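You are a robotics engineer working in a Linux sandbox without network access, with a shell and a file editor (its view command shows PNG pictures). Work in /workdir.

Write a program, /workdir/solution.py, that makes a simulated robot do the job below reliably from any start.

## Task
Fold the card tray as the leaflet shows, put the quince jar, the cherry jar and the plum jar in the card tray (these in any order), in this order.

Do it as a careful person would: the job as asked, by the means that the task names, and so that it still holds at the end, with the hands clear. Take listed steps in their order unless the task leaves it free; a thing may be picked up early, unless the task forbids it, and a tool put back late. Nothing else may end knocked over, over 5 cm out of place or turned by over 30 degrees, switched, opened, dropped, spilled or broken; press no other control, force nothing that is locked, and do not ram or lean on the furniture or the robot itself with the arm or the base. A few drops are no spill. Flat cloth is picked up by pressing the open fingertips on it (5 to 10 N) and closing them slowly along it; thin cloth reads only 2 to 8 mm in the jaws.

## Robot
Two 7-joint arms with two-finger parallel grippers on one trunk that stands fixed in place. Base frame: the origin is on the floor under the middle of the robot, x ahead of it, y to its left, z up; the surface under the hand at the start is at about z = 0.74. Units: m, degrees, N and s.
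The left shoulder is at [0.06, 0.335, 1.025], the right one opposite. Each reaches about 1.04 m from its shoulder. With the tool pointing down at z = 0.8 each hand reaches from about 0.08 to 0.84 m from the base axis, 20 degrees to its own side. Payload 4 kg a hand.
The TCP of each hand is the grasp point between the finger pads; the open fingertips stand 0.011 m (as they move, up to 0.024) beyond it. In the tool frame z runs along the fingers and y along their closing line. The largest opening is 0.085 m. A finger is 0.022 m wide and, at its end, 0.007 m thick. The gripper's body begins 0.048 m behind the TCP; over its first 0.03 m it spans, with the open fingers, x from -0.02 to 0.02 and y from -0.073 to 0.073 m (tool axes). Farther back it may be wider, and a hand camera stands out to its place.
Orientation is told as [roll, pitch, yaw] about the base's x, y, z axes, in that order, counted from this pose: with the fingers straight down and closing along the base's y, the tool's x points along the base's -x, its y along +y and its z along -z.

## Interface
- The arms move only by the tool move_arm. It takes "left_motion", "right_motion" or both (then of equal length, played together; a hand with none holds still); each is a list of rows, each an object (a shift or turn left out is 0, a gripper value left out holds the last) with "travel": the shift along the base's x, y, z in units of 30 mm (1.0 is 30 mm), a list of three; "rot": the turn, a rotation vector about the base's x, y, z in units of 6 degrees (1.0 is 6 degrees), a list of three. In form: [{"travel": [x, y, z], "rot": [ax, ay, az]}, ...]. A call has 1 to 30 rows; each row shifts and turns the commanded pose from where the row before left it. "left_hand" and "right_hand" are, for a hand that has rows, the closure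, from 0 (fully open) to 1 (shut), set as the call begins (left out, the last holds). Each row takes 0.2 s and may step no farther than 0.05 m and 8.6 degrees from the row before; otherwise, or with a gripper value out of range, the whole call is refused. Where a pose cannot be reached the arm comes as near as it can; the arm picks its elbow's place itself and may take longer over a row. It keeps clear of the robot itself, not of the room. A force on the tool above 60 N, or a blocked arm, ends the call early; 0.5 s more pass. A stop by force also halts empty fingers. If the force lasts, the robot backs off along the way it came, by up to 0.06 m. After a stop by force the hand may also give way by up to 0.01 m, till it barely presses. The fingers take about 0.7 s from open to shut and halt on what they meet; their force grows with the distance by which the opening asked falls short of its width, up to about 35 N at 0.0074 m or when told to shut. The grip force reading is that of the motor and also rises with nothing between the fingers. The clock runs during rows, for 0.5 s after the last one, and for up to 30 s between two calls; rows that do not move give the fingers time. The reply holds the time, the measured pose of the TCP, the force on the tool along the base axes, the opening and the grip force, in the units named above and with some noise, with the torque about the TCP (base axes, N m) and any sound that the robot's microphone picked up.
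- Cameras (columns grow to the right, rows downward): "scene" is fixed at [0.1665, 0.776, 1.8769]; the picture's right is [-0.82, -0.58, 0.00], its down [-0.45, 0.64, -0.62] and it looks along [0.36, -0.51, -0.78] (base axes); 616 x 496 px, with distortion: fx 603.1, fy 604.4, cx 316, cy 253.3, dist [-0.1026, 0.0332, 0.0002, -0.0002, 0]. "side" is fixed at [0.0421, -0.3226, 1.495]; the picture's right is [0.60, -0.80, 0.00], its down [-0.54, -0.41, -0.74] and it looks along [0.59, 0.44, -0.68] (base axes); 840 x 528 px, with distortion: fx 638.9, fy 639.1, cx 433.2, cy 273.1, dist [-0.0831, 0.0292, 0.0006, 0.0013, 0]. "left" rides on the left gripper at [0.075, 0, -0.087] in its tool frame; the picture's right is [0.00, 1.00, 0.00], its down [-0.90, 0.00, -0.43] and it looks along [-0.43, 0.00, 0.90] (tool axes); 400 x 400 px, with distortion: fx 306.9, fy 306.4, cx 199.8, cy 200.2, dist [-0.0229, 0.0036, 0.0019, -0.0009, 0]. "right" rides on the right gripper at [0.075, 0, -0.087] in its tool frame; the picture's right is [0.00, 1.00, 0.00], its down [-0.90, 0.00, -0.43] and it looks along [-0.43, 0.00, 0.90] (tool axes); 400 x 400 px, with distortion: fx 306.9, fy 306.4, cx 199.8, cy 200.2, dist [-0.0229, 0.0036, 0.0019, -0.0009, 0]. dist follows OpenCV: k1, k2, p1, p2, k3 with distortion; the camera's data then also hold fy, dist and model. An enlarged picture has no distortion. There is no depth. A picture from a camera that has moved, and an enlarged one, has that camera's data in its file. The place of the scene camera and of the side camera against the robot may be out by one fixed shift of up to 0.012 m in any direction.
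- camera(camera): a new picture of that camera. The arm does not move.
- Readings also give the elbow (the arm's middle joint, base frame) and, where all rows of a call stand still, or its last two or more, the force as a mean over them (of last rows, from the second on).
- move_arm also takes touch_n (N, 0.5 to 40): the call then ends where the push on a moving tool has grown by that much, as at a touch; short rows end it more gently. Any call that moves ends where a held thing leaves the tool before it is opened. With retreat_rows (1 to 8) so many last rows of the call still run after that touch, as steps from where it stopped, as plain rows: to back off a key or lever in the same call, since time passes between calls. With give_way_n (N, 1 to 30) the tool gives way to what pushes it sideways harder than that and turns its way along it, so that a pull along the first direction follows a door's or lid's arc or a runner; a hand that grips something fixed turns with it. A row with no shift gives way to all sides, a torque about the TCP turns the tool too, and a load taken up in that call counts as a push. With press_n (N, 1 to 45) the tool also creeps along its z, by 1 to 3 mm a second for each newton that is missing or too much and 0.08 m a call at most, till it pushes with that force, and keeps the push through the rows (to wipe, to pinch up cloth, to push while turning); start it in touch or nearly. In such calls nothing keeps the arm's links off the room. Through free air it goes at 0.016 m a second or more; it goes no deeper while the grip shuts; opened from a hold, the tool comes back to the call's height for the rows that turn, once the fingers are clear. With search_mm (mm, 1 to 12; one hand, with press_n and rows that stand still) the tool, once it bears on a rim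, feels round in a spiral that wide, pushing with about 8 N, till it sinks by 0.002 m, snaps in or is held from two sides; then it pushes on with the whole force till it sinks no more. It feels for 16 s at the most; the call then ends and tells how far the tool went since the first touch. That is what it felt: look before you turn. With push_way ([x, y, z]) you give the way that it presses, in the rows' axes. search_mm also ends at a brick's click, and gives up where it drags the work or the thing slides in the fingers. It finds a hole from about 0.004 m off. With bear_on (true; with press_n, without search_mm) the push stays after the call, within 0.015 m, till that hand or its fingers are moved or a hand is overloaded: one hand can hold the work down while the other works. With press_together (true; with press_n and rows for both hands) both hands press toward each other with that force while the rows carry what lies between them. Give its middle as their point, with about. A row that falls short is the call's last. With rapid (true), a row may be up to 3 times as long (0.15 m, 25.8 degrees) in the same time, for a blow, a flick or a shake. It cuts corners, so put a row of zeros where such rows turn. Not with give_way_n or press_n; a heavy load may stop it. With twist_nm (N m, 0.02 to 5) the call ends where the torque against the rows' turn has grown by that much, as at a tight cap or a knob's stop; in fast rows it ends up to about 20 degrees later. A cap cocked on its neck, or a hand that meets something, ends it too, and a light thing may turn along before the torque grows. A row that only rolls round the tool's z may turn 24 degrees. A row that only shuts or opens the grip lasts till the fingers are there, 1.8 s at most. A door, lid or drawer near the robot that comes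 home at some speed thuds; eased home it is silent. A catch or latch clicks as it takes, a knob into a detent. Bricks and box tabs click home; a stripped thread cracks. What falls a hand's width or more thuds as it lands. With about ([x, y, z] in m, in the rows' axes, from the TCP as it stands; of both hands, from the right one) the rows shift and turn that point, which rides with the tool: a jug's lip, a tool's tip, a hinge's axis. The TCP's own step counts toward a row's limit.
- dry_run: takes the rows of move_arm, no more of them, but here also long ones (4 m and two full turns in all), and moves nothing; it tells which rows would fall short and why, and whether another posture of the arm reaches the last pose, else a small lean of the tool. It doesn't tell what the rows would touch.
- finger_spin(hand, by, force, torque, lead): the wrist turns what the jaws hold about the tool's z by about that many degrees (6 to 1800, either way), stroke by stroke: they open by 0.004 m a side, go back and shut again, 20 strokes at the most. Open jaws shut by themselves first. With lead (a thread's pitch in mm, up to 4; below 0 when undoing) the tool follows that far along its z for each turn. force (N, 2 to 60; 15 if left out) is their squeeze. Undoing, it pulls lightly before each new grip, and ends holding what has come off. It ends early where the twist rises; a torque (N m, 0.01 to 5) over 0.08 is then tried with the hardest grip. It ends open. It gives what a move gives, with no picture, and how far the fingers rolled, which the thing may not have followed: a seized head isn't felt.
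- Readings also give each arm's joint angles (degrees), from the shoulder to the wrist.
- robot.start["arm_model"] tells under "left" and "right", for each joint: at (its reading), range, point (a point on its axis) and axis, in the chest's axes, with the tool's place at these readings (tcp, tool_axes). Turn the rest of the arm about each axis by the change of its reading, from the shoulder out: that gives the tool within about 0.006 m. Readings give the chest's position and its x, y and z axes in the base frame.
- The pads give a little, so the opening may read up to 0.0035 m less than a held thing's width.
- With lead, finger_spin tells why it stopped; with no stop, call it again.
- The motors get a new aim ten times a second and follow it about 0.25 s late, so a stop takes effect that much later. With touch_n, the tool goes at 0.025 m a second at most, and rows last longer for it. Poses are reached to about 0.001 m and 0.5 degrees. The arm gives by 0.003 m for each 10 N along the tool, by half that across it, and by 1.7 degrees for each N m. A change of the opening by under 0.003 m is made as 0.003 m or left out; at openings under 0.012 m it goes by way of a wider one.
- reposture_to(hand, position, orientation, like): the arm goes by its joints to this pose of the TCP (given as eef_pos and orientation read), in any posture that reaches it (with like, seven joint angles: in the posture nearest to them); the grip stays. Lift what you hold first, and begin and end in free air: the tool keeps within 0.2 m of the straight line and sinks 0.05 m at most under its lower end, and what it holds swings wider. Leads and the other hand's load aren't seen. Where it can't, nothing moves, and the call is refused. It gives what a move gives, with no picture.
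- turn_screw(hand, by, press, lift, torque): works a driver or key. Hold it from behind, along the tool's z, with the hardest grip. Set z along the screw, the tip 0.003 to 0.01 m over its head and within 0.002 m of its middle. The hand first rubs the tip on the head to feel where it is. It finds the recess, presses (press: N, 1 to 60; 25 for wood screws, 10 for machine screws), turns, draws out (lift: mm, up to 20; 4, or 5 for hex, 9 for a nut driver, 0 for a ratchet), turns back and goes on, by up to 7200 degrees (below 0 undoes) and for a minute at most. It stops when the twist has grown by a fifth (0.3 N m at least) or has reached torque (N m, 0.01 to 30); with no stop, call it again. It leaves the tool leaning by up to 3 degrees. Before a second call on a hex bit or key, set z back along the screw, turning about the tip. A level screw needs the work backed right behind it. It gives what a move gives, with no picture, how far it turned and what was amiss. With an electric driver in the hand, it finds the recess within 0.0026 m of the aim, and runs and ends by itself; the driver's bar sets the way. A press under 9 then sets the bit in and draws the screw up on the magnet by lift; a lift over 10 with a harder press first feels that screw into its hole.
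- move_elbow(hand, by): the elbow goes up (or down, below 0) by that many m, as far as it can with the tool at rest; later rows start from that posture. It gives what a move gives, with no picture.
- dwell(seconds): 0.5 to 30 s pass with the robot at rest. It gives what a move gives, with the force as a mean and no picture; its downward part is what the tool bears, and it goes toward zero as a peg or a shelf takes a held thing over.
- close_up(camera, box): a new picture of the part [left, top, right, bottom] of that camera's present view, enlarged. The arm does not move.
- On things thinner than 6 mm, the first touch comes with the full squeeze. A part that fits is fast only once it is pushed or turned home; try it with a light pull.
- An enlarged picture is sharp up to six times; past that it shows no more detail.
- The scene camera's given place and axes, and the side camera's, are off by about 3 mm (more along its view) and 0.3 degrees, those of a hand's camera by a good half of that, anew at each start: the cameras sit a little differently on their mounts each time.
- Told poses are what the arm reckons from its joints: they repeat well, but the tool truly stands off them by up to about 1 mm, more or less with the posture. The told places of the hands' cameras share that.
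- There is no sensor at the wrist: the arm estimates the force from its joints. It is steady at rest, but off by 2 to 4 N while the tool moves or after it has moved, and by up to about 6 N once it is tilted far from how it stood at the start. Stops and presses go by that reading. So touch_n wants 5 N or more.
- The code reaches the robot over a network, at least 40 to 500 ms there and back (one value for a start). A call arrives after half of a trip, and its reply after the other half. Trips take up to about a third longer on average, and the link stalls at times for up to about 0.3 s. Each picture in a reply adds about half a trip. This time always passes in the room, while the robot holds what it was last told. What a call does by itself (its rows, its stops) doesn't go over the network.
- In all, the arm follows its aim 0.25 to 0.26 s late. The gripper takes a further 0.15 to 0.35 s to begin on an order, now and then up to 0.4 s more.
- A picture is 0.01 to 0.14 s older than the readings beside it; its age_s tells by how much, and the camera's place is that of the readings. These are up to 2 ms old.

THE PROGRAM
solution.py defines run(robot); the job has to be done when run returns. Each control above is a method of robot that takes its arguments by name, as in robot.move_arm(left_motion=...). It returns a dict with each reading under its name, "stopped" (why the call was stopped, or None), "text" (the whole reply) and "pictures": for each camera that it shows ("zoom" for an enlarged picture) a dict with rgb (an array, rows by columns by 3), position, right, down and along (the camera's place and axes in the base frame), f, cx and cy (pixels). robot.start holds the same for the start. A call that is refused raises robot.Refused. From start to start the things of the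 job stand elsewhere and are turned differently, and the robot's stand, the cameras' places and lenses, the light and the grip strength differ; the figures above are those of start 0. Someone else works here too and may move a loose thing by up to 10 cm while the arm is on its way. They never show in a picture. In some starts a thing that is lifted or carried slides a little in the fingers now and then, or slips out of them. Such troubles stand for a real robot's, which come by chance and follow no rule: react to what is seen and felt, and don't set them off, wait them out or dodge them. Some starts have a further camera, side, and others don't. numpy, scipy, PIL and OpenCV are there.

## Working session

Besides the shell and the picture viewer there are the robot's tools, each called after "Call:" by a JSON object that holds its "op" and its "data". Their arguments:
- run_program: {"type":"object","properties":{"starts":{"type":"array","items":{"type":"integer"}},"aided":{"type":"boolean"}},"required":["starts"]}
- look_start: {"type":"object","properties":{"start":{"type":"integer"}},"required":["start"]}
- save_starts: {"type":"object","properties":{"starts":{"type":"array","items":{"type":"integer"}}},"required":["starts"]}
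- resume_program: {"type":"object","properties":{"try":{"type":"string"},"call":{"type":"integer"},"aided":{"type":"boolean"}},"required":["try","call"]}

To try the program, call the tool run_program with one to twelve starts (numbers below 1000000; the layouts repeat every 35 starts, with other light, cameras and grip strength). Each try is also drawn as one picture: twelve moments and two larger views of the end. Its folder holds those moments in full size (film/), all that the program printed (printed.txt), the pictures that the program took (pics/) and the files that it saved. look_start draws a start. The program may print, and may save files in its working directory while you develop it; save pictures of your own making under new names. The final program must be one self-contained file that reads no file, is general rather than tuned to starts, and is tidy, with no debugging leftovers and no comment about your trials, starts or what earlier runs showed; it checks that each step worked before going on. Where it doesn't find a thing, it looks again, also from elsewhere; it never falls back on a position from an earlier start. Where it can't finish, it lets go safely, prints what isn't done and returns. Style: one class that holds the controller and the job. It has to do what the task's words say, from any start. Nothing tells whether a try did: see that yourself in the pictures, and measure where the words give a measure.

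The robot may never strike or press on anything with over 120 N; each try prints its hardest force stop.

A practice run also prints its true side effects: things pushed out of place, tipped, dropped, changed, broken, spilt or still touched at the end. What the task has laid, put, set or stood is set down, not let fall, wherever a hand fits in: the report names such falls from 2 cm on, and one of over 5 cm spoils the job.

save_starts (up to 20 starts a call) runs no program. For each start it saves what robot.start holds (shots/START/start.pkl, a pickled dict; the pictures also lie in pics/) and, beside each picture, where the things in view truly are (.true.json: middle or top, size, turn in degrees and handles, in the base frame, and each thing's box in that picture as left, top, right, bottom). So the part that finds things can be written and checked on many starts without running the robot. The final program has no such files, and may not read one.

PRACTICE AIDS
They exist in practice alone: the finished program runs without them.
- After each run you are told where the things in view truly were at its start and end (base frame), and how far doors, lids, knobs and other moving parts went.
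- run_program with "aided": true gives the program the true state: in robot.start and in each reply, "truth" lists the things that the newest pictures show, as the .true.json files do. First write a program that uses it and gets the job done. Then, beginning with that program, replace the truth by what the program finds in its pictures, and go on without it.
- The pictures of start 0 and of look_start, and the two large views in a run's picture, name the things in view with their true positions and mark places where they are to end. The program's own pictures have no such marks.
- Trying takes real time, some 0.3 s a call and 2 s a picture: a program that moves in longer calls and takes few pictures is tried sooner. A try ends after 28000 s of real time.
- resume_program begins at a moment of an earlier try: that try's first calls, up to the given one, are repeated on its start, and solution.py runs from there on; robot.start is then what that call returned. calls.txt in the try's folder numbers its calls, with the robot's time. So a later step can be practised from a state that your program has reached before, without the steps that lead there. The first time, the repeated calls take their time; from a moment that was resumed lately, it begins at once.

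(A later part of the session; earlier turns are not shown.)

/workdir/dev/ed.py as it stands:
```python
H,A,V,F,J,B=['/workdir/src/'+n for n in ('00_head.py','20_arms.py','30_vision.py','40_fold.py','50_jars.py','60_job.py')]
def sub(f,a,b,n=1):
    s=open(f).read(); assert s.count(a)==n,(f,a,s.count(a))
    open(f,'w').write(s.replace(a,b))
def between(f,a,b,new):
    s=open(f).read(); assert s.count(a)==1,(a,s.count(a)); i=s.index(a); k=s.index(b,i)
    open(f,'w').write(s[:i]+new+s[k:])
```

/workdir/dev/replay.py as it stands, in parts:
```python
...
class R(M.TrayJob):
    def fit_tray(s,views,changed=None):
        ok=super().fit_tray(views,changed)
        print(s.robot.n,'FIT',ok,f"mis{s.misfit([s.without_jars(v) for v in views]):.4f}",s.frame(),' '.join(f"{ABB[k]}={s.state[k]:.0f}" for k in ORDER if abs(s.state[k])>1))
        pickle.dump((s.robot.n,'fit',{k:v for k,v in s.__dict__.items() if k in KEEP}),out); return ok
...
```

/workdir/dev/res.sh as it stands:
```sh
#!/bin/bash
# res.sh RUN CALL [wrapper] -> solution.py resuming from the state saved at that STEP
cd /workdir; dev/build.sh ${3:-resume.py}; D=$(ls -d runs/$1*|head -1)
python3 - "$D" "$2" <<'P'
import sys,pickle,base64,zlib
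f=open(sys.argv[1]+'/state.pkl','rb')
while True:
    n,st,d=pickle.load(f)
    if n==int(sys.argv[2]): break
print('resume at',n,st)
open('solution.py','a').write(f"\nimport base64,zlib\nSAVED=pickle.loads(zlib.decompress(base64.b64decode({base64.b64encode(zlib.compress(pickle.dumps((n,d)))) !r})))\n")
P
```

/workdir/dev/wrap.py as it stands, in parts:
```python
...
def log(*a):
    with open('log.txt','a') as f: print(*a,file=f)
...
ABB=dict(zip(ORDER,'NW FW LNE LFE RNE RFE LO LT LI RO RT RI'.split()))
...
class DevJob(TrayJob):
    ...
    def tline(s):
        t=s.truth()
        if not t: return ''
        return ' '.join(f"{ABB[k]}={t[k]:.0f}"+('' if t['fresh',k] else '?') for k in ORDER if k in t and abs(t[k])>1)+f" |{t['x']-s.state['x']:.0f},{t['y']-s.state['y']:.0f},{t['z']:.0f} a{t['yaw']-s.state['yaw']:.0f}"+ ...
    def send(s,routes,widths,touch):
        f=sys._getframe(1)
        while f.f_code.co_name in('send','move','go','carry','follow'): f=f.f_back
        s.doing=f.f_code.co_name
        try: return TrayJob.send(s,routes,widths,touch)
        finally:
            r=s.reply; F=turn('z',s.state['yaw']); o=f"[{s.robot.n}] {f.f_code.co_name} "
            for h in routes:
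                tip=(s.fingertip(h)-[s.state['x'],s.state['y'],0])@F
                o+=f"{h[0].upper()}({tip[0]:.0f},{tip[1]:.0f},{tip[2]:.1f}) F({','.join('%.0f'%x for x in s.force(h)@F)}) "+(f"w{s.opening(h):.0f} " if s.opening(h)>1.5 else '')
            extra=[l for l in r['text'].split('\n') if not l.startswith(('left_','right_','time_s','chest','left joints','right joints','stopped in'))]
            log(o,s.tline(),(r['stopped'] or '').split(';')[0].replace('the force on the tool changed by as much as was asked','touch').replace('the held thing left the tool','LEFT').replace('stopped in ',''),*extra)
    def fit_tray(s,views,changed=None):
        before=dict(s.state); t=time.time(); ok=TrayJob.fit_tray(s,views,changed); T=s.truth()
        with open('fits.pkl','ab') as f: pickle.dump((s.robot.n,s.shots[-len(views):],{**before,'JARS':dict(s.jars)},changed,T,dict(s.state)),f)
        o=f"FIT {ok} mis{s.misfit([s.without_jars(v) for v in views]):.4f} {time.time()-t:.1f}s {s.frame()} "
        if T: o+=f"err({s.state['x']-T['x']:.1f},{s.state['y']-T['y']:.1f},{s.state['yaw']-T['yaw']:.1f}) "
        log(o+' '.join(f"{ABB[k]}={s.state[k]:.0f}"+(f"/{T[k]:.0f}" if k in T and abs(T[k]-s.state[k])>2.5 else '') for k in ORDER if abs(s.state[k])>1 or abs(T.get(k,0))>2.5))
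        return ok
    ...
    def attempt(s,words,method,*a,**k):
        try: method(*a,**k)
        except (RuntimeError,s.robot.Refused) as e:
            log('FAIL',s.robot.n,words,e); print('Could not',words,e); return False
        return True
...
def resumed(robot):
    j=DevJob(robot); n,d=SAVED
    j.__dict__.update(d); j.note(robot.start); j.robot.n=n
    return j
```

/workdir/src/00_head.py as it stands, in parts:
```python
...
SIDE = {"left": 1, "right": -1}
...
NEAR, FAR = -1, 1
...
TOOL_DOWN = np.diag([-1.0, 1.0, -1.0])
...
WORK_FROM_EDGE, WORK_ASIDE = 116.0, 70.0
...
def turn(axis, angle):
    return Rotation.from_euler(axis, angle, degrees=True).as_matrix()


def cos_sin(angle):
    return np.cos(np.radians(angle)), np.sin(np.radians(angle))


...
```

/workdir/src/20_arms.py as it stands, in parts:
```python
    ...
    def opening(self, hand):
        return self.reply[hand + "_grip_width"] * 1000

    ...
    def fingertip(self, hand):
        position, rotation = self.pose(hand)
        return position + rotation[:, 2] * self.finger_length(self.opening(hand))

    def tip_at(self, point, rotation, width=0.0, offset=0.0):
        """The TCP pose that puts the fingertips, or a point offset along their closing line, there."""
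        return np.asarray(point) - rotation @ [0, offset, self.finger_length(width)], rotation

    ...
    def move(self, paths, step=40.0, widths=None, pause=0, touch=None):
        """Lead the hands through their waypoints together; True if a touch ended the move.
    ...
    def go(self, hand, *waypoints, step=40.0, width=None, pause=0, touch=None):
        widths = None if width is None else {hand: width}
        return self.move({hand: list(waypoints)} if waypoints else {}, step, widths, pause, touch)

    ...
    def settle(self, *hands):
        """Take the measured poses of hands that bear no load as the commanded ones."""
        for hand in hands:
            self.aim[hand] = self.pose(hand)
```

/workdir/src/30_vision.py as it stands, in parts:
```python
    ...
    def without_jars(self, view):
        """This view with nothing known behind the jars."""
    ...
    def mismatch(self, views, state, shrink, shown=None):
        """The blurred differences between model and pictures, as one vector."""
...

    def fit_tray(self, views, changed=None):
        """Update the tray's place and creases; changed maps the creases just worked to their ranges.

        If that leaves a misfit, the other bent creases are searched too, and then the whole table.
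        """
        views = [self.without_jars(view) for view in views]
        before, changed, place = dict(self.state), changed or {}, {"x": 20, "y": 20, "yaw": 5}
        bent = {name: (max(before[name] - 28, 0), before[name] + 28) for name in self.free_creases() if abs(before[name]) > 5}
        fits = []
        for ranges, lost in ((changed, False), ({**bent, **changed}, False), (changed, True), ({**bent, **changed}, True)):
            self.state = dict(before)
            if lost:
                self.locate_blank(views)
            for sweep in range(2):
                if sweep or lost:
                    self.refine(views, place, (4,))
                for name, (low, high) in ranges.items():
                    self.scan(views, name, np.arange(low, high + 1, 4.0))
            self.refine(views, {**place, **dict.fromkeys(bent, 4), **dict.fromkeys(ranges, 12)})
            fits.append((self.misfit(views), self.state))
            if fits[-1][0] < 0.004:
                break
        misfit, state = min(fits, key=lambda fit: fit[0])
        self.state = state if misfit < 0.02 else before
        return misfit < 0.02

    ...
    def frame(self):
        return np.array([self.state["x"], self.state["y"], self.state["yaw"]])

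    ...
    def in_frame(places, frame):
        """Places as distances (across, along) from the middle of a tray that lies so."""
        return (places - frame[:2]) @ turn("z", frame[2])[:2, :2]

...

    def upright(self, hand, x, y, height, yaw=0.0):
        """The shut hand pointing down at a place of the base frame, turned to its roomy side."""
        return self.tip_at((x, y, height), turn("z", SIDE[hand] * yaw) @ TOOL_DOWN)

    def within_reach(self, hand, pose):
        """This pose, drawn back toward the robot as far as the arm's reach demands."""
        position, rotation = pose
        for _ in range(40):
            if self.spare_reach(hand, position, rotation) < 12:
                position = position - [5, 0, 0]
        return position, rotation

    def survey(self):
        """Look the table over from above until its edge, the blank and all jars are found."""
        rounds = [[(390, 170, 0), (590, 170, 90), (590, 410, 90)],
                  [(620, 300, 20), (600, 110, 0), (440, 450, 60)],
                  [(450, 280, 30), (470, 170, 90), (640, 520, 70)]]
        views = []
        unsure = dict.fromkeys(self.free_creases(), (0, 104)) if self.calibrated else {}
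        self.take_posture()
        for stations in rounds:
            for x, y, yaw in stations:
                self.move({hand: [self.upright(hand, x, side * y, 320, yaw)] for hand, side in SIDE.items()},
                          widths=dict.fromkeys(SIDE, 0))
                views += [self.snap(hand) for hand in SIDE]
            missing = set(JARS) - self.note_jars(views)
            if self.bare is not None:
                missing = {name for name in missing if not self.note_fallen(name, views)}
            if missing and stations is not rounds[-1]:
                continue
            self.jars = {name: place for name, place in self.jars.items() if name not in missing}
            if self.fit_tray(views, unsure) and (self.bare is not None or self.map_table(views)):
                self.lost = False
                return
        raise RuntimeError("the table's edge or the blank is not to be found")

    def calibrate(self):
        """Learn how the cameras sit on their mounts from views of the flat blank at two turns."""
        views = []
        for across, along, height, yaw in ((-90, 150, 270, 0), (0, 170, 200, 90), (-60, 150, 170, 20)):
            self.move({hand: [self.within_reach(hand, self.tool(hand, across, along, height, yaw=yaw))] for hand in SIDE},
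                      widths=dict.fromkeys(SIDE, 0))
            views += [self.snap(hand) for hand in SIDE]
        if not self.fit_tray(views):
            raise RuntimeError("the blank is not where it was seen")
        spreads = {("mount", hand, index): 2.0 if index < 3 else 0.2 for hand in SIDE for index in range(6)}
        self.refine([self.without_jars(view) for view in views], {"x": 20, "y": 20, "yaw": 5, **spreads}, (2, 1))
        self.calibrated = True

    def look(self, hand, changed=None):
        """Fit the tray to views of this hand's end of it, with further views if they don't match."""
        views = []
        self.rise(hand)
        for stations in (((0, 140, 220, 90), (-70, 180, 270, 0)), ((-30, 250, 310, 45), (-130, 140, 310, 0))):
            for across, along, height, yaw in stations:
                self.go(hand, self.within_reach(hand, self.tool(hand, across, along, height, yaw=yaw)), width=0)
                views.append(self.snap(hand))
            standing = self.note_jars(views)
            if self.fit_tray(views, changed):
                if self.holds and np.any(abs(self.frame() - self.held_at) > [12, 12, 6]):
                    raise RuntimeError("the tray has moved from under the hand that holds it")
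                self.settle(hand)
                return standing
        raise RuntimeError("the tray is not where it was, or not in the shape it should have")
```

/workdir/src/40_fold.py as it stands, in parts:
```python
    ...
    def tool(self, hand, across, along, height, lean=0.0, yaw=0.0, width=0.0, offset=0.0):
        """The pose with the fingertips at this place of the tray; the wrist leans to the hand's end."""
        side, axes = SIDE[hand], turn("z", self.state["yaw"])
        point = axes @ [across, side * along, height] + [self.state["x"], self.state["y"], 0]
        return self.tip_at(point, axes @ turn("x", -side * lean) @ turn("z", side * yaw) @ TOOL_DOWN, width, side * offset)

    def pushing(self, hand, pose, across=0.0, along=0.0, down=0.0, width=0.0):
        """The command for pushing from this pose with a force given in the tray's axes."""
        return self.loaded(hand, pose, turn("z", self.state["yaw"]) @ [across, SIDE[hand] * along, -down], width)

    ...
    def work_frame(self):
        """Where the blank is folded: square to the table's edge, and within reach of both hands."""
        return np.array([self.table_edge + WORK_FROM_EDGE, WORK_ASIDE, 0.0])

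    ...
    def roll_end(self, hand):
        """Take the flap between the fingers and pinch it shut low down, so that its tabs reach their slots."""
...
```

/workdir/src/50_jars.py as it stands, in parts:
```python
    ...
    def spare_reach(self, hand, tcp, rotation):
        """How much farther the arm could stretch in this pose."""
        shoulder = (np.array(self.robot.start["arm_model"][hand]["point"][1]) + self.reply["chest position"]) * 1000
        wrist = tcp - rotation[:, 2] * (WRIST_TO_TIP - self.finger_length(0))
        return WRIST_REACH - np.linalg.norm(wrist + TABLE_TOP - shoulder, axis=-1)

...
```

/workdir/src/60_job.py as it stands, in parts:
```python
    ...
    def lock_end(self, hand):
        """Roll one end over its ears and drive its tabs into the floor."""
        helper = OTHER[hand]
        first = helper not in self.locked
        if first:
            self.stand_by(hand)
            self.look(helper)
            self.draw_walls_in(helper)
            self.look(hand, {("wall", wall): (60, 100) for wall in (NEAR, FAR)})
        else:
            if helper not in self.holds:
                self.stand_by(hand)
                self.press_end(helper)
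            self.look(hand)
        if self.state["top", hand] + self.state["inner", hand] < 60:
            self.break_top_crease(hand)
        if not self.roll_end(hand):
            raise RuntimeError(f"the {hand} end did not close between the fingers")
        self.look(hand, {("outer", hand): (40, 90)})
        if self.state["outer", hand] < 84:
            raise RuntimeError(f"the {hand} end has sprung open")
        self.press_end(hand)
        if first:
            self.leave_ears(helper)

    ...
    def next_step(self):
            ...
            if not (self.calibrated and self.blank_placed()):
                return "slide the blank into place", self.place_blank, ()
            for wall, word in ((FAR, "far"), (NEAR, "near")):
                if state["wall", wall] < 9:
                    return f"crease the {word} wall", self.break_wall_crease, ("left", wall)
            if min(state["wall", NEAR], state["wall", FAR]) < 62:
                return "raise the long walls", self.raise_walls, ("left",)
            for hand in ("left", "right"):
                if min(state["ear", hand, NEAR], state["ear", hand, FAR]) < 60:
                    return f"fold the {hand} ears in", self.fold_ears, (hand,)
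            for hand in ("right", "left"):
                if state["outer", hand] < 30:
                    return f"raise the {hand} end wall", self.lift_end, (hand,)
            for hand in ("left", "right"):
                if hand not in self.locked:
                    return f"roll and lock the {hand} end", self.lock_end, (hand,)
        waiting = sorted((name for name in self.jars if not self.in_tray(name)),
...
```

```bash
cd /workdir && ls runs | tail -3 && sed -n '/def roll_end/,/def press_end/p' src/40_fold.py && grep -n within_reach src/*.py | cut -c1-120
```

```text
067_start49
068_start49
069_start49
    def roll_end(self, hand):
        """Take the flap between the fingers and pinch it shut low down, so that its tabs reach their slots."""
        def outer_pad(along, height, lean=0.0, width=54.0):
            return self.tool(hand, 0, along, height, lean, width=width, offset=width / 2)

        self.go(hand, outer_pad(205, 150, 30), outer_pad(205, 95, 30), width=54, pause=2)
        self.go(hand, *(outer_pad(*place) for place in ((182, 68, 30), (168, 48, 30), (152, 51, 30), (138, 53, 30), (125, 54, 30),
                                                        (124, 51, 20), (124, 48, 10), (124, 45, 0))), step=8)
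        for width, height in ((51, 30), (45, 22), (38, 15), (30, 10), (24, 9), (19, 9), (15, 9), (11, 9), (8, 9)):
            lean = -4 * (width < 35)
            self.go(hand, outer_pad(125 - 38 * cos_sin(lean)[1], height, lean, width), width=width, step=3, pause=2)
        shut = self.opening(hand) < 14
        for down in (12, 24, 36):
            self.go(hand, self.pushing(hand, outer_pad(125, 6, 0, 10), down=down), step=3, pause=2)
        for width in (14, 26, 50):
            self.go(hand, outer_pad(127 + 0.2 * width, 9, 0, width), width=width, pause=2)
        self.go(hand, outer_pad(140, 60, 0, 50), outer_pad(150, 150, 0, 50), step=15)
        if shut:
            self.state.update({(part, hand): 90.0 for part in ("outer", "top", "inner")})
        return shut

    def press_end(self, hand):
src/30_vision.py:366:    def within_reach(self, hand, pose):
src/30_vision.py:402:            self.move({hand: [self.within_reach(hand, self.tool(hand, across, along, height, yaw=ya
src/30_vision.py:417:                self.go(hand, self.within_reach(hand, self.tool(hand, across, along, height, yaw=ya
src/40_fold.py:30:        self.go(hand, self.within_reach(hand, self.tool(hand, -40, 220, 170)), width=0)
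```

```bash
cd /workdir && python3 - <<'P'
import sys; sys.path.insert(0,'dev')
from ed import *
between(V,'    def upright(self','    def survey(self','''    def upright(self, hand, x, y, height, yaw=0.0):
        """The shut hand pointing down at a place of the base frame; it leans only where its reach demands."""
        rotation = turn("z", SIDE[hand] * max(yaw, -5)) @ TOOL_DOWN
        lean = np.clip((12 - self.spare_reach(hand, *self.tip_at((x, y, height), rotation))) / 5, 0, 20)
        return self.tip_at((x, y, height + 12 * cos_sin(lean)[1]), turn("y", -lean) @ rotation)

    def overhead(self, hand, across, along, height, yaw=0.0):
        """The shut hand in the air over this place of the tray, turned with it as far as the wrist allows."""
        x, y = turn("z", self.state["yaw"])[:2, :2] @ [across, SIDE[hand] * along] + self.frame()[:2]
        return self.upright(hand, x, y, height, yaw + SIDE[hand] * self.state["yaw"])

''')
sub(V,'''            self.move({hand: [self.within_reach(hand, self.tool(hand, across, along, height, yaw=yaw))] for hand in SIDE},
                      widths=dict.fromkeys(SIDE, 0))''','''            self.move({hand: [self.overhead(hand, *station)] for hand in SIDE}, widths=dict.fromkeys(SIDE, 0))''')
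sub(V,'''        for across, along, height, yaw in ((-90, 150, 270, 0),''','''        for station in ((-90, 150, 270, 0),''')
sub(V,'''            for across, along, height, yaw in stations:
                self.go(hand, self.within_reach(hand, self.tool(hand, across, along, height, yaw=yaw)), width=0)''','''            for station in stations:
                self.go(hand, self.overhead(hand, *station), width=0)''')
sub(F,'self.within_reach(hand, self.tool(hand, -40, 220, 170))','self.overhead(hand, -40, 220, 170)')
sub(V,'def look(self, hand, changed=None):','def look(self, hand, changed=None, guesses=({},)):')
sub(V,'''            if self.fit_tray(views, changed):
                if self.holds''','''            if self.fit_tray(views, changed, guesses):
                if self.holds''')
sub(V,'def fit_tray(self, views, changed=None):','def fit_tray(self, views, changed=None, guesses=({},)):')
sub(V,'''        If that leaves a misfit, the other bent creases are searched too, and then the whole table.
        """
        views = [self.without_jars(view) for view in views]
        before, changed, place = dict(self.state), changed or {}, {"x": 20, "y": 20, "yaw": 5}
''','''        The fit begins at the best of the guessed shapes. If it leaves a misfit, the other bent
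        creases are searched too, and then the whole table.
        """
        views = [self.without_jars(view) for view in views]
        before = min(({**self.state, **guess} for guess in guesses), key=lambda state: np.sum(self.mismatch(views, state, 2) ** 2))
        changed, place = changed or {}, {"x": 20, "y": 20, "yaw": 5}
''')
sub(F,'''        shut = self.opening(hand) < 14
        for down in (12, 24, 36):
            self.go(hand, self.pushing(hand, outer_pad(125, 6, 0, 10), down=down), step=3, pause=2)
''','')
sub(F,'''        if shut:
            self.state.update({(part, hand): 90.0 for part in ("outer", "top", "inner")})
        return shut
''','''        shapes = [{("outer", hand): outer, ("top", hand): top, ("inner", hand): inner} for outer, top, inner in ROLLED_SHAPES]
        self.look(hand, {("outer", hand): (40, 90)}, shapes)
        return self.state["outer", hand] > 84 and self.state["top", hand] + self.state["inner", hand] > 160
''')
sub(F,'''so that its tabs reach their slots."""
        def outer_pad''','''so that its tabs reach their slots.

        True if it is then seen to stay shut.
        """
        def outer_pad''')
sub(H,'''WORK_FROM_EDGE, WORK_ASIDE''','''# The outer, top and inner creases of a rolled end: shut, or sprung open by more or less.
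ROLLED_SHAPES = [(90.0, 90.0, 90.0), (75.0, 60.0, 90.0), (65.0, 55.0, 72.0), (55.0, 50.0, 50.0), (52.0, 50.0, 27.0)]
WORK_FROM_EDGE, WORK_ASIDE''')
sub(B,'''        if not self.roll_end(hand):
            raise RuntimeError(f"the {hand} end did not close between the fingers")
        self.look(hand, {("outer", hand): (40, 90)})
        if self.state["outer", hand] < 84:
            raise RuntimeError(f"the {hand} end has sprung open")
''','''        if not any(self.roll_end(hand) for _ in range(3)):
            raise RuntimeError(f"the {hand} end keeps springing open")
''')
sub(B,'''if min(state["ear", hand, NEAR], state["ear", hand, FAR]) < 60:''','''if min(state["ear", hand, NEAR], state["ear", hand, FAR]) < 60 and state["outer", hand] < 30:''')
P
sed -i 's/def fit_tray(s,views,changed=None):/def fit_tray(s,views,changed=None,guesses=({},)):/; s/TrayJob.fit_tray(s,views,changed)/TrayJob.fit_tray(s,views,changed,guesses)/' dev/wrap.py
sed -i 's/def fit_tray(s,views,changed=None):/def fit_tray(s,views,*a):/; s/super().fit_tray(views,changed)/super().fit_tray(views,*a)/' dev/replay.py
cat > dev/t49b.py <<'P'
def run(robot):
    j=resumed(robot); j.settle('left'); hand='left'
    j.aim['right']=j.pushing('right',j.tool('right',0,121,59,yaw=90,width=50),down=24,width=50)
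    shapes = [{("outer", hand): outer, ("top", hand): top, ("inner", hand): inner} for outer, top, inner in ROLLED_SHAPES]
    j.attempt('look',j.look,hand,{("outer", hand): (40, 90)},shapes)
    log('ROLL',j.roll_end(hand))
P
dev/res.sh 065_start49 242 t49b.py; sed -n '/def fit_tray/,/return misfit/p' src/30_vision.py | head -14
```

```text
resume at 242 fit
    def fit_tray(self, views, changed=None, guesses=({},)):
        """Update the tray's place and creases; changed maps the creases just worked to their ranges.

        The fit begins at the best of the guessed shapes. If it leaves a misfit, the other bent
        creases are searched too, and then the whole table.
        """
        views = [self.without_jars(view) for view in views]
        before = min(({**self.state, **guess} for guess in guesses), key=lambda state: np.sum(self.mismatch(views, state, 2) ** 2))
        changed, place = changed or {}, {"x": 20, "y": 20, "yaw": 5}
        bent = {name: (max(before[name] - 28, 0), before[name] + 28) for name in self.free_creases() if abs(before[name]) > 5}
        fits = []
        for ranges, lost in ((changed, False), ({**bent, **changed}, False), (changed, True), ({**bent, **changed}, True)):
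            self.state = dict(before)
            if lost:
```

Call:
{"op": "resume_program", "data": {"try": "065_start49", "call": 263, "aided": true}}

```text
start 49: the program crashed; ended at 683 s after 28 calls; force stops 0; side effects: harvest left front ear is still touched; harvest left back ear is still touched; picture: runs/070_start49/film.png
truly, at the start (base frame, m): card tray middle [0.657, 0.016, 0.741], turned 96.0 degrees; quince jar middle [0.601, 0.426, 0.776], turned 69.0 degrees; card tray inside top [0.653, 0.016, 0.743], turned 96.0 degrees; cherry jar middle [0.496, -0.256, 0.776], turned -39.0 degrees; plum jar middle [0.583, -0.45, 0.776], turned 144.0 degrees; card tray right back ear middle [0.546, 0.156, 0.741], turned to 0.0 degrees (shut 90.0, open 0.0); card tray right wall top middle [0.638, 0.205, 0.741], turned to 0.0 degrees (shut 90.0, open 0.0); card tray right outer wall middle [0.642, 0.17, 0.741], turned to 0.0 degrees (shut 90.0, open 0.0); card tray right inner wall middle [0.635, 0.239, 0.741], turned to 0.0 degrees (shut 90.0, open 0.0); card tray back wall middle [0.56, 0.006, 0.741], turned to 0.0 degrees (shut 90.0, open 0.0); card tray left back ear middle [0.576, -0.143, 0.741], turned to 0.0 degrees (shut 90.0, open 0.0); card tray right front ear middle [0.738, 0.175, 0.741], turned to 0.0 degrees (shut 90.0, open 0.0); card tray left inner wall middle [0.68, -0.207, 0.741], turned to 0.0 degrees (shut 90.0, open 0.0); card tray left wall top middle [0.676, -0.173, 0.741], turned to 0.0 degrees (shut 90.0, open 0.0); card tray left outer wall middle [0.673, -0.138, 0.741], turned to 0.0 degrees (shut 90.0, open 0.0); card tray front wall middle [0.755, 0.026, 0.741], turned to 0.0 degrees (shut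 90.0, open 0.0)
truly, at the end (base frame, m): card tray middle [0.516, 0.082, 0.758], turned 92.0 degrees; quince jar middle [0.601, 0.426, 0.776], turned 69.0 degrees; card tray inside top [0.512, 0.082, 0.759], turned 92.0 degrees; cherry jar middle [0.498, -0.362, 0.776], turned -39.0 degrees; plum jar middle [0.583, -0.45, 0.776], turned 144.0 degrees; card tray left outer wall middle [0.522, -0.065, 0.761], turned to 45.1 degrees (shut 90.0, open 0.0); card tray left back ear middle [0.486, -0.043, 0.771], turned to 88.2 degrees (shut 90.0, open 0.0); card tray left wall top middle [0.523, -0.092, 0.782], turned to 1.3 degrees (shut 90.0, open 0.0); card tray left front ear middle [0.557, -0.039, 0.771], turned to 88.4 degrees (shut 90.0, open 0.0); card tray left inner wall middle [0.524, -0.108, 0.812], turned to 26.2 degrees (shut 90.0, open 0.0); card tray back wall middle [0.45, 0.075, 0.789], turned to 91.5 degrees (shut 90.0, open 0.0); card tray front wall middle [0.581, 0.081, 0.789], turned to 91.9 degrees (shut 90.0, open 0.0); card tray right back ear middle [0.475, 0.197, 0.803], turned to 88.4 degrees (shut 90.0, open 0.0); card tray right front ear middle [0.546, 0.2, 0.802], turned to 88.5 degrees (shut 90.0, open 0.0); card tray right inner wall middle [0.511, 0.205, 0.838], turned to 66.7 degrees (shut 90.0, open 0.0); card tray right outer wall middle [0.51, 0.221, 0.801], turned to 51.0 degrees (shut 90.0, open 0.0)
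truly, parts that move: card tray right back ear turns from 90 (shut) to 0 (open) degrees: 0 at the start, 0 to 89.9 on the way, 88.4 at the end; card tray right wall top turns from 90 (shut) to 0 (open) degrees: 0 at the start, 0 to 72 on the way, 47.1 at the end; card tray right outer wall turns from 90 (shut) to 0 (open) degrees: 0 at the start, 0 to 90.3 on the way, 51 at the end; card tray right inner wall turns from 90 (shut) to 0 (open) degrees: 0 at the start, 0 to 111.8 on the way, 66.7 at the end; card tray back wall turns from 90 (shut) to 0 (open) degrees: 0 at the start, 0 to 92 on the way, 91.5 at the end; card tray left back ear turns from 90 (shut) to 0 (open) degrees: 0 at the start, 0 to 88.8 on the way, 88.2 at the end; card tray right front ear turns from 90 (shut) to 0 (open) degrees: 0 at the start, 0 to 89.9 on the way, 88.5 at the end; card tray left inner wall turns from 90 (shut) to 0 (open) degrees: 0 at the start, 0 to 26.4 on the way, 26.2 at the end
Traceback (most recent call last):
  File "solution.py", line 1441, in run
    log('ROLL',j.roll_end(hand))
               ~~~~~~~~~~^^^^^^
  File "solution.py", line 915, in roll_end
    self.look(hand, {("outer", hand): (40, 90)}, shapes)
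    ~~~~~~~~~^^^^^^^^^^^^^^^^^^^^^^^^^^^^^^^^^^^^^^^^^^^
  File "solution.py", line 645, in look
    raise RuntimeError("the tray is not where it was, or not in the shape it should have")
RuntimeError: the tray is not where it was, or not in the shape it should have
```

```bash
cd /workdir; W=170 ./rl
```

```text
/workdir/runs/070_start49/
[243] look L(1,140,219.6) F(-1,1,-1) LT=47 LI=65 RO=46 RT=1 RI=26 |-1,0,2 a-0 
[245] look L(-70,180,270.1) F(0,0,-1) LT=47 LI=65 RO=46 RT=1 RI=26 |-1,0,2 a-0 
FIT True mis0.0016 0.7s [518. 78. 2.8] err(1.0,6.0,0.8) LO=59 LT=54/47 LI=53/65 RO=50/46 RI=26
[247] roll_end L(-0,181,108.7) F(-0,1,0) w54 LO=51 LT=47 LI=65 RO=46 RT=1 RI=26 |-1,-6,2 a-1 
[248] roll_end L(0,97,46.1) F(-1,3,2) w54 LO=84 LT=49 LI=74 RO=46 RT=1 RI=26 |-1,-7,1 a-1 
[249] roll_end L(0,99,30.2) F(-1,0,2) w50 LO=86 LT=52 LI=86 RO=46 RT=1 RI=26 |-1,-7,1 a-1 
[250] roll_end L(0,103,21.6) F(1,-1,1) w45 LO=87 LT=53 LI=95 RO=46 RT=1 RI=26 |-1,-7,1 a-1 
[251] roll_end L(-0,106,14.8) F(0,-0,1) w38 LO=88 LT=59 LI=99 RO=46 RT=1 RI=26 |-1,-7,1 a-1 
[252] roll_end L(1,113,8.8) F(-0,-2,0) w30 LO=89 LT=66 LI=104 RO=46 RT=1 RI=26 |-1,-7,1 a-1 
[253] roll_end L(0,116,7.4) F(-0,-2,1) w25 LO=90 LT=68 LI=107 RO=46 RT=1 RI=26 |-1,-7,2 a-1 
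[254] roll_end L(0,118,7.8) F(0,-1,-1) w19 LO=90 LT=69 LI=111 RO=46 RT=1 RI=26 |-1,-7,2 a-1 
[255] roll_end L(-0,119,8.0) F(-0,-4,-1) w16 LO=90 LT=69 LI=111 RO=46 RT=1 RI=26 |-2,-5,2 a-1 
[256] roll_end L(-0,121,8.1) F(0,-5,-0) w12 LO=90 LT=69 LI=111 RO=46 RT=1 RI=26 |-2,-1,2 a-1 
[257] roll_end L(0,121,9.4) F(-1,-5,1) w10 LO=90 LT=69 LI=111 RO=45 RT=1 RI=26 |-2,1,3 a-1 t1 
[258] roll_end L(-0,123,7.9) F(-0,-3,0) w14 LO=90 LT=68 LI=112 RO=45 RT=1 RI=26 |-2,1,2 a-1 
[259] roll_end L(0,120,7.8) F(-0,1,0) w26 LO=89 LT=68 LI=103 RO=45 RT=1 RI=26 |-2,1,2 a-1 
[260] roll_end L(0,113,8.7) F(-1,2,1) w51 LO=88 LT=63 LI=88 RO=45 RT=1 RI=26 |-2,1,2 a-1 
[261] roll_end L(0,125,150.7) F(1,1,-2) w51 LO=51 LT=47 LI=67 RO=45 RT=1 RI=26 |-2,4,19 a0 t8 
[262] rise L(0,125,154.0) F(-0,1,-2) w51 LO=51 LT=47 LI=67 RO=45 RT=1 RI=26 |-2,4,19 a0 t8 
[263] look L(-0,139,219.5) F(0,1,-2) LO=51 LT=47 LI=67 RO=45 RT=1 RI=26 |-2,4,18 a0 t8 
[265] look L(-70,179,270.6) F(-1,1,-1) LO=51 LT=47 LI=67 RO=45 RT=1 RI=26 |-2,4,18 a0 t8 
FIT False mis0.1784 7.5s [518. 78. 2.8] err(2.0,-4.0,-0.2) LO=55/51 LT=50/47 LI=50/67 RO=50/45 RI=26
[267] look L(-29,248,311.1) F(-2,0,-1) LO=51? LT=47 LI=67 RO=45 RT=1 RI=26 |-2,4,18 a-1 t8 
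[269] look L(-130,139,310.5) F(0,2,-1) LO=51 LT=47? LI=67 RO=45 RT=1 RI=26 |-2,4,18 a-1 t8 
FIT False mis0.1539 12.3s [518. 78. 2.8] err(2.0,-4.0,0.8) LO=55/51 LT=50/47 LI=50/67 RO=50/45 RI=26
```

```bash
cd /workdir && python3 - <<'P'
import sys; sys.path.insert(0,'dev')
from ed import *
sub(H,'[(90.0, 90.0, 90.0), (75.0, 60.0, 90.0), (65.0, 55.0, 72.0), (55.0, 50.0, 50.0), (52.0, 50.0, 27.0)]','[(90.0, 90.0, 90.0), (51.0, 48.0, 66.0), (51.0, 48.0, 46.0), (51.0, 48.0, 26.0)]')
sub(F,'''        for width in (14, 26, 50):
            self.go(hand, outer_pad(127 + 0.2 * width, 9, 0, width), width=width, pause=2)
        self.go(hand, outer_pad(140, 60, 0, 50), outer_pad(150, 150, 0, 50), step=15)
''','''        middle = SIDE[hand] * self.in_frame(self.fingertip(hand)[:2], self.frame())[1]
        self.go(hand, outer_pad(middle + 9, 9, 0, 14), width=14, pause=2)
        for shift in (8, 7, 6, 5, 4, 3, 2):
            self.go(hand, outer_pad(middle + shift, 9, 0, 14), step=0.25)
        for width, height in ((26, 9), (50, 12), (66, 16), (82, 22)):
            self.go(hand, outer_pad(127 + 0.2 * width, height, 0, width), width=width, pause=2)
        self.go(hand, outer_pad(143, 150, 0, 82), step=15)
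''')
P
grep -n "self.go(hand, outer_pad(middle" src/40_fold.py
python3 - <<'P'
s=open('/workdir/dev/wrap.py').read()
s=s.replace('''f"{ABB[k]}={t[k]:.0f}"+(\'\' if t['fresh',k] else '?')''','''(f"{ABB[k]}={t[k]:.1f}" if s.doing=='roll_end' and k[0] in('outer','top','inner') else f"{ABB[k]}={t[k]:.0f}")+(\'\' if t['fresh',k] else '?')''')
s=s.replace('({tip[0]:.0f},{tip[1]:.0f},','({tip[0]:.0f},{tip[1]:.1f},')
open('/workdir/dev/wrap.py','w').write(s)
P
cat > dev/t49b.py <<'P'
def run(robot):
    j=resumed(robot); j.settle('left'); hand='left'
    j.aim['right']=j.pushing('right',j.tool('right',0,121,59,yaw=90,width=50),down=24,width=50)
    shapes = [{("outer", hand): outer, ("top", hand): top, ("inner", hand): inner} for outer, top, inner in ROLLED_SHAPES]
    j.attempt('look',j.look,hand,{("outer", hand): (40, 90)},shapes)
    j.attempt('roll',j.roll_end,hand)
P
dev/res.sh 065_start49 242 t49b.py
```

```text
266:        self.go(hand, outer_pad(middle + 9, 9, 0, 14), width=14, pause=2)
268:            self.go(hand, outer_pad(middle + shift, 9, 0, 14), step=0.25)
resume at 242 fit
```

Call:
{"op": "resume_program", "data": {"try": "065_start49", "call": 263, "aided": true}}

```text
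start 49: the program ran to its end; ended at 683 s after 33 calls; force stops 0; side effects: harvest left front ear is still touched; harvest left back ear is still touched; picture: runs/071_start49/film.png
truly, at the start (base frame, m): card tray middle [0.657, 0.016, 0.741], turned 96.0 degrees; quince jar middle [0.601, 0.426, 0.776], turned 69.0 degrees; card tray inside top [0.653, 0.016, 0.743], turned 96.0 degrees; cherry jar middle [0.496, -0.256, 0.776], turned -39.0 degrees; plum jar middle [0.583, -0.45, 0.776], turned 144.0 degrees; card tray right back ear middle [0.546, 0.156, 0.741], turned to 0.0 degrees (shut 90.0, open 0.0); card tray right wall top middle [0.638, 0.205, 0.741], turned to 0.0 degrees (shut 90.0, open 0.0); card tray right outer wall middle [0.642, 0.17, 0.741], turned to 0.0 degrees (shut 90.0, open 0.0); card tray right inner wall middle [0.635, 0.239, 0.741], turned to 0.0 degrees (shut 90.0, open 0.0); card tray back wall middle [0.56, 0.006, 0.741], turned to 0.0 degrees (shut 90.0, open 0.0); card tray left back ear middle [0.576, -0.143, 0.741], turned to 0.0 degrees (shut 90.0, open 0.0); card tray right front ear middle [0.738, 0.175, 0.741], turned to 0.0 degrees (shut 90.0, open 0.0); card tray left inner wall middle [0.68, -0.207, 0.741], turned to 0.0 degrees (shut 90.0, open 0.0); card tray left wall top middle [0.676, -0.173, 0.741], turned to 0.0 degrees (shut 90.0, open 0.0); card tray left outer wall middle [0.673, -0.138, 0.741], turned to 0.0 degrees (shut 90.0, open 0.0); card tray front wall middle [0.755, 0.026, 0.741], turned to 0.0 degrees (shut 90.0, open 0.0)
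truly, at the end (base frame, m): card tray middle [0.516, 0.073, 0.743], turned 92.0 degrees; quince jar middle [0.601, 0.426, 0.776], turned 69.0 degrees; card tray inside top [0.512, 0.073, 0.745], turned 92.0 degrees; cherry jar middle [0.498, -0.362, 0.776], turned -39.0 degrees; plum jar middle [0.583, -0.45, 0.776], turned 144.0 degrees; card tray left back ear middle [0.485, -0.05, 0.771], turned to 88.4 degrees (shut 90.0, open 0.0); card tray left outer wall middle [0.522, -0.073, 0.764], turned to 45.5 degrees (shut 90.0, open 0.0); card tray left front ear middle [0.556, -0.047, 0.771], turned to 88.4 degrees (shut 90.0, open 0.0); card tray left wall top middle [0.523, -0.098, 0.788], turned to 1.3 degrees (shut 90.0, open 0.0); card tray left inner wall middle [0.523, -0.109, 0.82], turned to 26.3 degrees (shut 90.0, open 0.0); card tray back wall middle [0.451, 0.07, 0.775], turned to 92.0 degrees (shut 90.0, open 0.0); card tray front wall middle [0.582, 0.075, 0.775], turned to 92.0 degrees (shut 90.0, open 0.0); card tray right inner wall middle [0.511, 0.204, 0.809], turned to 66.4 degrees (shut 90.0, open 0.0); card tray right back ear middle [0.476, 0.192, 0.774], turned to 88.5 degrees (shut 90.0, open 0.0); card tray right front ear middle [0.547, 0.194, 0.774], turned to 88.5 degrees (shut 90.0, open 0.0); card tray right wall top middle [0.51, 0.234, 0.798], turned to 47.1 degrees (shut 90.0, open 0.0)
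truly, parts that move: card tray right back ear turns from 90 (shut) to 0 (open) degrees: 0 at the start, 0 to 89.7 on the way, 88.5 at the end; card tray right wall top turns from 90 (shut) to 0 (open) degrees: 0 at the start, 0 to 69.1 on the way, 47.1 at the end; card tray right outer wall turns from 90 (shut) to 0 (open) degrees: 0 at the start, 0 to 90 on the way, 51 at the end; card tray right inner wall turns from 90 (shut) to 0 (open) degrees: 0 at the start, 0 to 111.4 on the way, 66.4 at the end; card tray back wall turns from 90 (shut) to 0 (open) degrees: 0 at the start, 0 to 92 on the way, 92 at the end; card tray left back ear turns from 90 (shut) to 0 (open) degrees: 0 at the start, 0 to 88.4 on the way, 88.4 at the end; card tray right front ear turns from 90 (shut) to 0 (open) degrees: 0 at the start, 0 to 89.7 on the way, 88.5 at the end; card tray left inner wall turns from 90 (shut) to 0 (open) degrees: 0 at the start, 0 to 26.3 on the way, 26.3 at the end
```

```bash
cd /workdir; W=190 ./rl '3,$' | sed -E 's/RO=[^|]*//'
```

```text
/workdir/runs/071_start49/
FIT True mis0.0002 0.5s [518.3 74.1 2.8] err(1.3,2.1,0.8) LO=55 LT=45 LI=66 
[247] roll_end L(0,181.6,108.9) F(0,1,0) w54 LO=50.9 LT=47.1 LI=65.0 |-1,-2,2 a-1 
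[248] roll_end L(0,97.6,45.5) F(-1,3,1) w54 LO=86.8 LT=47.9 LI=72.2 |-1,-3,1 a-1 
[249] roll_end L(0,99.7,29.8) F(-0,-0,1) w50 LO=88.2 LT=55.8 LI=79.6 |-1,-3,1 a-1 
[250] roll_end L(-0,102.4,21.9) F(1,1,2) w45 LO=87.6 LT=59.6 LI=84.8 |-1,-3,1 a-1 
[251] roll_end L(0,106.3,15.3) F(0,0,1) w38 LO=87.9 LT=62.9 LI=90.7 |-1,-3,1 a-1 
[252] roll_end L(1,112.9,9.3) F(-1,-1,-0) w30 LO=89.0 LT=65.5 LI=100.3 |-1,-3,1 a-1 
[253] roll_end L(0,116.2,8.3) F(0,-1,-2) w24 LO=89.5 LT=66.7 LI=105.2 |-1,-3,2 a-1 
[254] roll_end L(1,118.0,8.0) F(-1,-2,-1) w20 LO=89.7 LT=68.0 LI=107.7 |-1,-3,2 a-1 
[255] roll_end L(0,119.7,9.1) F(1,-2,-0) w15 LO=90.0 LT=69.1 LI=110.7 |-1,-3,2 a-1 
[256] roll_end L(-0,120.5,9.1) F(-1,-5,-1) w12 LO=90.0 LT=69.1 LI=110.9 |-1,-1,2 a-1 
[257] roll_end L(0,120.1,9.5) F(-0,-7,0) w11 LO=90.0 LT=68.9 LI=111.1 |-1,-0,3 a-1 t1 
[258] roll_end L(0,122.1,8.8) F(-1,-3,-1) w14 LO=90.0 LT=68.5 LI=111.4 |-1,-0,3 a-1 
[259] roll_end L(0,121.9,9.0) F(-0,-2,-1) w14 LO=90.0 LT=68.5 LI=111.4 |-1,-0,3 a-1 t1 
[260] roll_end L(-0,120.5,9.4) F(-1,-0,-0) w14 LO=90.0 LT=68.2 LI=110.4 |-1,-0,3 a-1 t1 
[261] roll_end L(1,119.9,9.4) F(-2,-1,-1) w14 LO=89.9 LT=68.3 LI=109.9 |-1,-0,3 a-1 t1 
[262] roll_end L(0,118.9,9.6) F(1,0,-0) w14 LO=89.8 LT=68.3 LI=108.7 |-1,-0,3 a-1 t1 
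[263] roll_end L(0,117.5,8.6) F(1,0,-0) w14 LO=89.7 LT=68.4 LI=107.6 |-1,-0,2 a-1 
[264] roll_end L(-0,117.6,8.6) F(0,0,-0) w14 LO=89.7 LT=68.5 LI=107.6 |-2,-1,2 a-1 
[265] roll_end L(0,116.8,8.9) F(2,0,-0) w14 LO=89.7 LT=68.5 LI=106.6 |-2,-1,2 a-1 
[266] roll_end L(0,120.3,8.8) F(-1,-0,-1) w27 LO=89.5 LT=69.0 LI=103.3 |-2,-1,2 a-1 
[267] roll_end L(0,113.4,11.7) F(-0,2,-0) w50 LO=87.9 LT=64.9 LI=89.1 |-2,-1,2 a-1 
[268] roll_end L(-0,108.0,16.2) F(-0,1,-1) w66 LO=85.1 LT=56.3 LI=79.3 |-2,-1,2 a-1 
[269] roll_end L(0,103.7,22.2) F(-1,3,0) w82 LO=68.6 LT=47.5 LI=66.6 |-2,-1,3 a-1 t1 
[270] roll_end L(0,103.2,150.0) F(1,1,-3) w82 LO=51.2 LT=47.1 LI=66.4 |-2,-1,4 a-1 t1 
[271] rise L(-0,103.6,162.0) F(-1,-0,-2) w82 LO=51? LT=47 LI=66 |-2,-1,4 a-1 t1 
[272] look L(-1,142.1,219.4) F(0,-0,-1) LO=51 LT=47 LI=66 |-2,-1,4 a-1 t1 
[274] look L(-71,181.5,269.5) F(-1,1,-1) LO=51? LT=47 LI=66 |-2,-1,3 a-1 t1 
FIT True mis0.0014 0.8s [518. 80.5 3. ] err(2.0,7.5,1.0) LO=61/51 LT=41/47 LI=67 
```

```bash
cd /workdir && python3 - <<'P'
import sys; sys.path.insert(0,'dev')
from ed import *
sub(F,'''        self.go(hand, outer_pad(middle + 9, 9, 0, 14), width=14, pause=2)
        for shift in (8, 7, 6, 5, 4, 3, 2):
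            self.go(hand, outer_pad(middle + shift, 9, 0, 14), step=0.25)
''','''        for width in (8, 0):
            self.go(hand, outer_pad(middle + 7, 9, 0, 14), width=14, pause=2)
            self.go(hand, outer_pad(middle + 7, 18, 0, 14), step=4)
            self.go(hand, outer_pad(middle + 5, 18, 0, 10), width=width, pause=3)
            for down in (15, 30, 45, 55):
                self.go(hand, self.pushing(hand, outer_pad(middle + 5, 16, 0, 10), down=down), step=3, pause=2)
            self.go(hand, outer_pad(middle + 5, 14, 0, 10), step=4)
''')
P
dev/res.sh 065_start49 242 t49b.py
```

```text
resume at 242 fit
```

Call:
{"op": "resume_program", "data": {"try": "065_start49", "call": 263, "aided": true}}

```text
start 49: the program ran to its end; ended at 698 s after 41 calls; force stops 0; side effects: harvest left front ear is still touched; harvest left back ear is still touched; picture: runs/072_start49/film.png
truly, at the start (base frame, m): card tray middle [0.657, 0.016, 0.741], turned 96.0 degrees; quince jar middle [0.601, 0.426, 0.776], turned 69.0 degrees; card tray inside top [0.653, 0.016, 0.743], turned 96.0 degrees; cherry jar middle [0.496, -0.256, 0.776], turned -39.0 degrees; plum jar middle [0.583, -0.45, 0.776], turned 144.0 degrees; card tray right back ear middle [0.546, 0.156, 0.741], turned to 0.0 degrees (shut 90.0, open 0.0); card tray right wall top middle [0.638, 0.205, 0.741], turned to 0.0 degrees (shut 90.0, open 0.0); card tray right outer wall middle [0.642, 0.17, 0.741], turned to 0.0 degrees (shut 90.0, open 0.0); card tray right inner wall middle [0.635, 0.239, 0.741], turned to 0.0 degrees (shut 90.0, open 0.0); card tray back wall middle [0.56, 0.006, 0.741], turned to 0.0 degrees (shut 90.0, open 0.0); card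 tray left back ear middle [0.576, -0.143, 0.741], turned to 0.0 degrees (shut 90.0, open 0.0); card tray right front ear middle [0.738, 0.175, 0.741], turned to 0.0 degrees (shut 90.0, open 0.0); card tray left inner wall middle [0.68, -0.207, 0.741], turned to 0.0 degrees (shut 90.0, open 0.0); card tray left wall top middle [0.676, -0.173, 0.741], turned to 0.0 degrees (shut 90.0, open 0.0); card tray left outer wall middle [0.673, -0.138, 0.741], turned to 0.0 degrees (shut 90.0, open 0.0); card tray front wall middle [0.755, 0.026, 0.741], turned to 0.0 degrees (shut 90.0, open 0.0)
truly, at the end (base frame, m): card tray middle [0.517, 0.074, 0.743], turned 92.0 degrees; quince jar middle [0.601, 0.426, 0.776], turned 69.0 degrees; card tray inside top [0.513, 0.073, 0.745], turned 92.0 degrees; cherry jar middle [0.498, -0.362, 0.776], turned -39.0 degrees; plum jar middle [0.583, -0.45, 0.776], turned 144.0 degrees; card tray left back ear middle [0.486, -0.049, 0.771], turned to 88.1 degrees (shut 90.0, open 0.0); card tray left outer wall middle [0.523, -0.072, 0.764], turned to 45.5 degrees (shut 90.0, open 0.0); card tray left wall top middle [0.524, -0.097, 0.788], turned to 1.3 degrees (shut 90.0, open 0.0); card tray left front ear middle [0.557, -0.046, 0.771], turned to 88.4 degrees (shut 90.0, open 0.0); card tray left inner wall middle [0.524, -0.108, 0.82], turned to 26.3 degrees (shut 90.0, open 0.0); card tray back wall middle [0.451, 0.071, 0.775], turned to 91.3 degrees (shut 90.0, open 0.0); card tray front wall middle [0.582, 0.076, 0.775], turned to 91.9 degrees (shut 90.0, open 0.0); card tray right inner wall middle [0.512, 0.205, 0.809], turned to 66.3 degrees (shut 90.0, open 0.0); card tray right back ear middle [0.476, 0.192, 0.775],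 turned to 88.3 degrees (shut 90.0, open 0.0); card tray right front ear middle [0.548, 0.195, 0.774], turned to 88.5 degrees (shut 90.0, open 0.0); card tray right wall top middle [0.51, 0.235, 0.798], turned to 47.0 degrees (shut 90.0, open 0.0)
truly, parts that move: card tray right back ear turns from 90 (shut) to 0 (open) degrees: 0 at the start, 0 to 89.7 on the way, 88.3 at the end; card tray right wall top turns from 90 (shut) to 0 (open) degrees: 0 at the start, 0 to 69.8 on the way, 47 at the end; card tray right outer wall turns from 90 (shut) to 0 (open) degrees: 0 at the start, 0 to 90 on the way, 51 at the end; card tray right inner wall turns from 90 (shut) to 0 (open) degrees: 0 at the start, 0 to 111.3 on the way, 66.3 at the end; card tray back wall turns from 90 (shut) to 0 (open) degrees: 0 at the start, 0 to 92 on the way, 91.3 at the end; card tray left back ear turns from 90 (shut) to 0 (open) degrees: 0 at the start, 0 to 88.4 on the way, 88.1 at the end; card tray right front ear turns from 90 (shut) to 0 (open) degrees: 0 at the start, 0 to 89.7 on the way, 88.5 at the end; card tray left inner wall turns from 90 (shut) to 0 (open) degrees: 0 at the start, 0 to 26.3 on the way, 26.3 at the end
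```

```bash
cd /workdir; W=190 ./rl '12,$' | sed -E 's/RO=[^|]*//'
```

```text
/workdir/runs/072_start49/
[255] roll_end L(1,119.0,8.5) F(-1,-2,-1) w15 LO=90.0 LT=68.7 LI=110.8 |-1,-3,2 a-1 
[256] roll_end L(0,119.4,8.7) F(0,-3,-0) w12 LO=90.0 LT=68.8 LI=111.2 |-2,-2,2 a-1 
[257] roll_end L(0,119.3,9.6) F(1,-5,-0) w11 LO=90.0 LT=68.7 LI=111.3 |-2,-1,3 a-1 t1 
[258] roll_end L(1,118.2,9.1) F(-1,-1,-0) w14 LO=89.8 LT=68.5 LI=108.6 |-2,-1,3 a-1 t1 
[259] roll_end L(1,118.3,17.9) F(-1,0,-1) w14 LO=89.8 LT=69.1 LI=108.5 |-2,-1,6 a-1 t2 
[260] roll_end L(0,118.5,17.3) F(-1,-1,-1) w10 LO=90.0 LT=69.3 LI=110.7 |-2,-1,6 a-1 t2 
[261] roll_end L(-2,119.0,9.1) F(0,-2,1) w9 LO=90.0 LT=69.3 LI=110.7 |-3,-1,2 a0 
[262] roll_end L(-2,119.0,8.0) F(1,-2,11) w9 LO=90.0 LT=69.3 LI=110.7 |-3,-1,1 a0 
[263] roll_end L(-3,119.0,2.6) F(3,-4,13) w9 LO=90.0 LT=69.3 LI=110.7 |-3,-1,1 a0 
[264] roll_end L(-3,119.1,2.4) F(4,-4,22) w9 LO=90.0 LT=69.3 LI=110.7 |-3,-1,1 a0 
[265] roll_end L(-1,119.7,13.6) F(-2,-1,-2) w10 LO=90.0 LT=68.6 LI=111.3 |-2,-0,7 a0 t2 
[266] roll_end L(1,119.0,10.2) F(0,0,0) w14 LO=89.8 LT=68.6 LI=108.1 |-1,-0,5 a-1 t2 
[267] roll_end L(-0,118.9,18.7) F(-1,-1,-3) w14 LO=89.8 LT=69.1 LI=108.4 |-1,-0,8 a-1 t3 
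[268] roll_end L(-0,120.0,17.7) F(-2,0,0) w10 LO=90.0 LT=69.5 LI=110.5 |-1,1,8 a-1 t3 
[269] roll_end L(-2,120.2,9.5) F(2,-0,1) w9 LO=90.0 LT=69.7 LI=110.4 |-2,1,4 a0 t1 
[270] roll_end L(-3,120.1,5.1) F(1,-1,6) w9 LO=90.0 LT=69.6 LI=110.5 |-3,-0,1 a0 
[271] roll_end L(-3,120.1,5.0) F(0,-1,19) w9 LO=90.0 LT=69.6 LI=110.5 |-3,-0,1 a0 
[272] roll_end L(-3,120.1,5.0) F(1,-2,26) w9 LO=90.0 LT=69.8 LI=110.3 |-3,-0,1 a0 
[273] roll_end L(-1,119.8,14.0) F(-2,1,-2) w10 LO=90.0 LT=68.8 LI=111.2 |-2,1,6 a0 t2 
[274] roll_end L(0,118.9,10.6) F(-0,1,1) w27 LO=89.3 LT=68.1 LI=102.3 |-1,-0,4 a-1 t1 
[275] roll_end L(0,112.0,14.1) F(1,1,-1) w51 LO=87.6 LT=63.5 LI=87.3 |-1,-0,2 a-1 
[276] roll_end L(0,106.7,17.5) F(0,0,-1) w66 LO=83.9 LT=54.4 LI=76.6 |-1,-0,2 a-1 
[277] roll_end L(0,102.7,23.4) F(-0,3,-1) w82 LO=69.9 LT=47.6 LI=66.5 |-1,-0,3 a-1 t1 
[278] roll_end L(1,102.7,151.8) F(-0,0,-2) w82 LO=51.0 LT=47.0 LI=66.3 |-1,-0,4 a-1 t1 
[279] rise L(0,102.4,163.8) F(-1,1,-2) w82 LO=51? LT=47 LI=66 |-1,-0,4 a-1 t1 
[280] look L(0,141.0,221.2) F(0,1,-1) LO=51? LT=47 LI=66 |-1,-0,4 a-1 t1 
[282] look L(-70,180.8,271.6) F(-1,0,-1) LO=51? LT=47 LI=66 |-1,-0,3 a-1 t1 
FIT True mis0.0016 1.0s [518.8 77.7 3.3] err(1.8,3.7,1.3) LO=57/51 LT=41/47 LI=69 
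```

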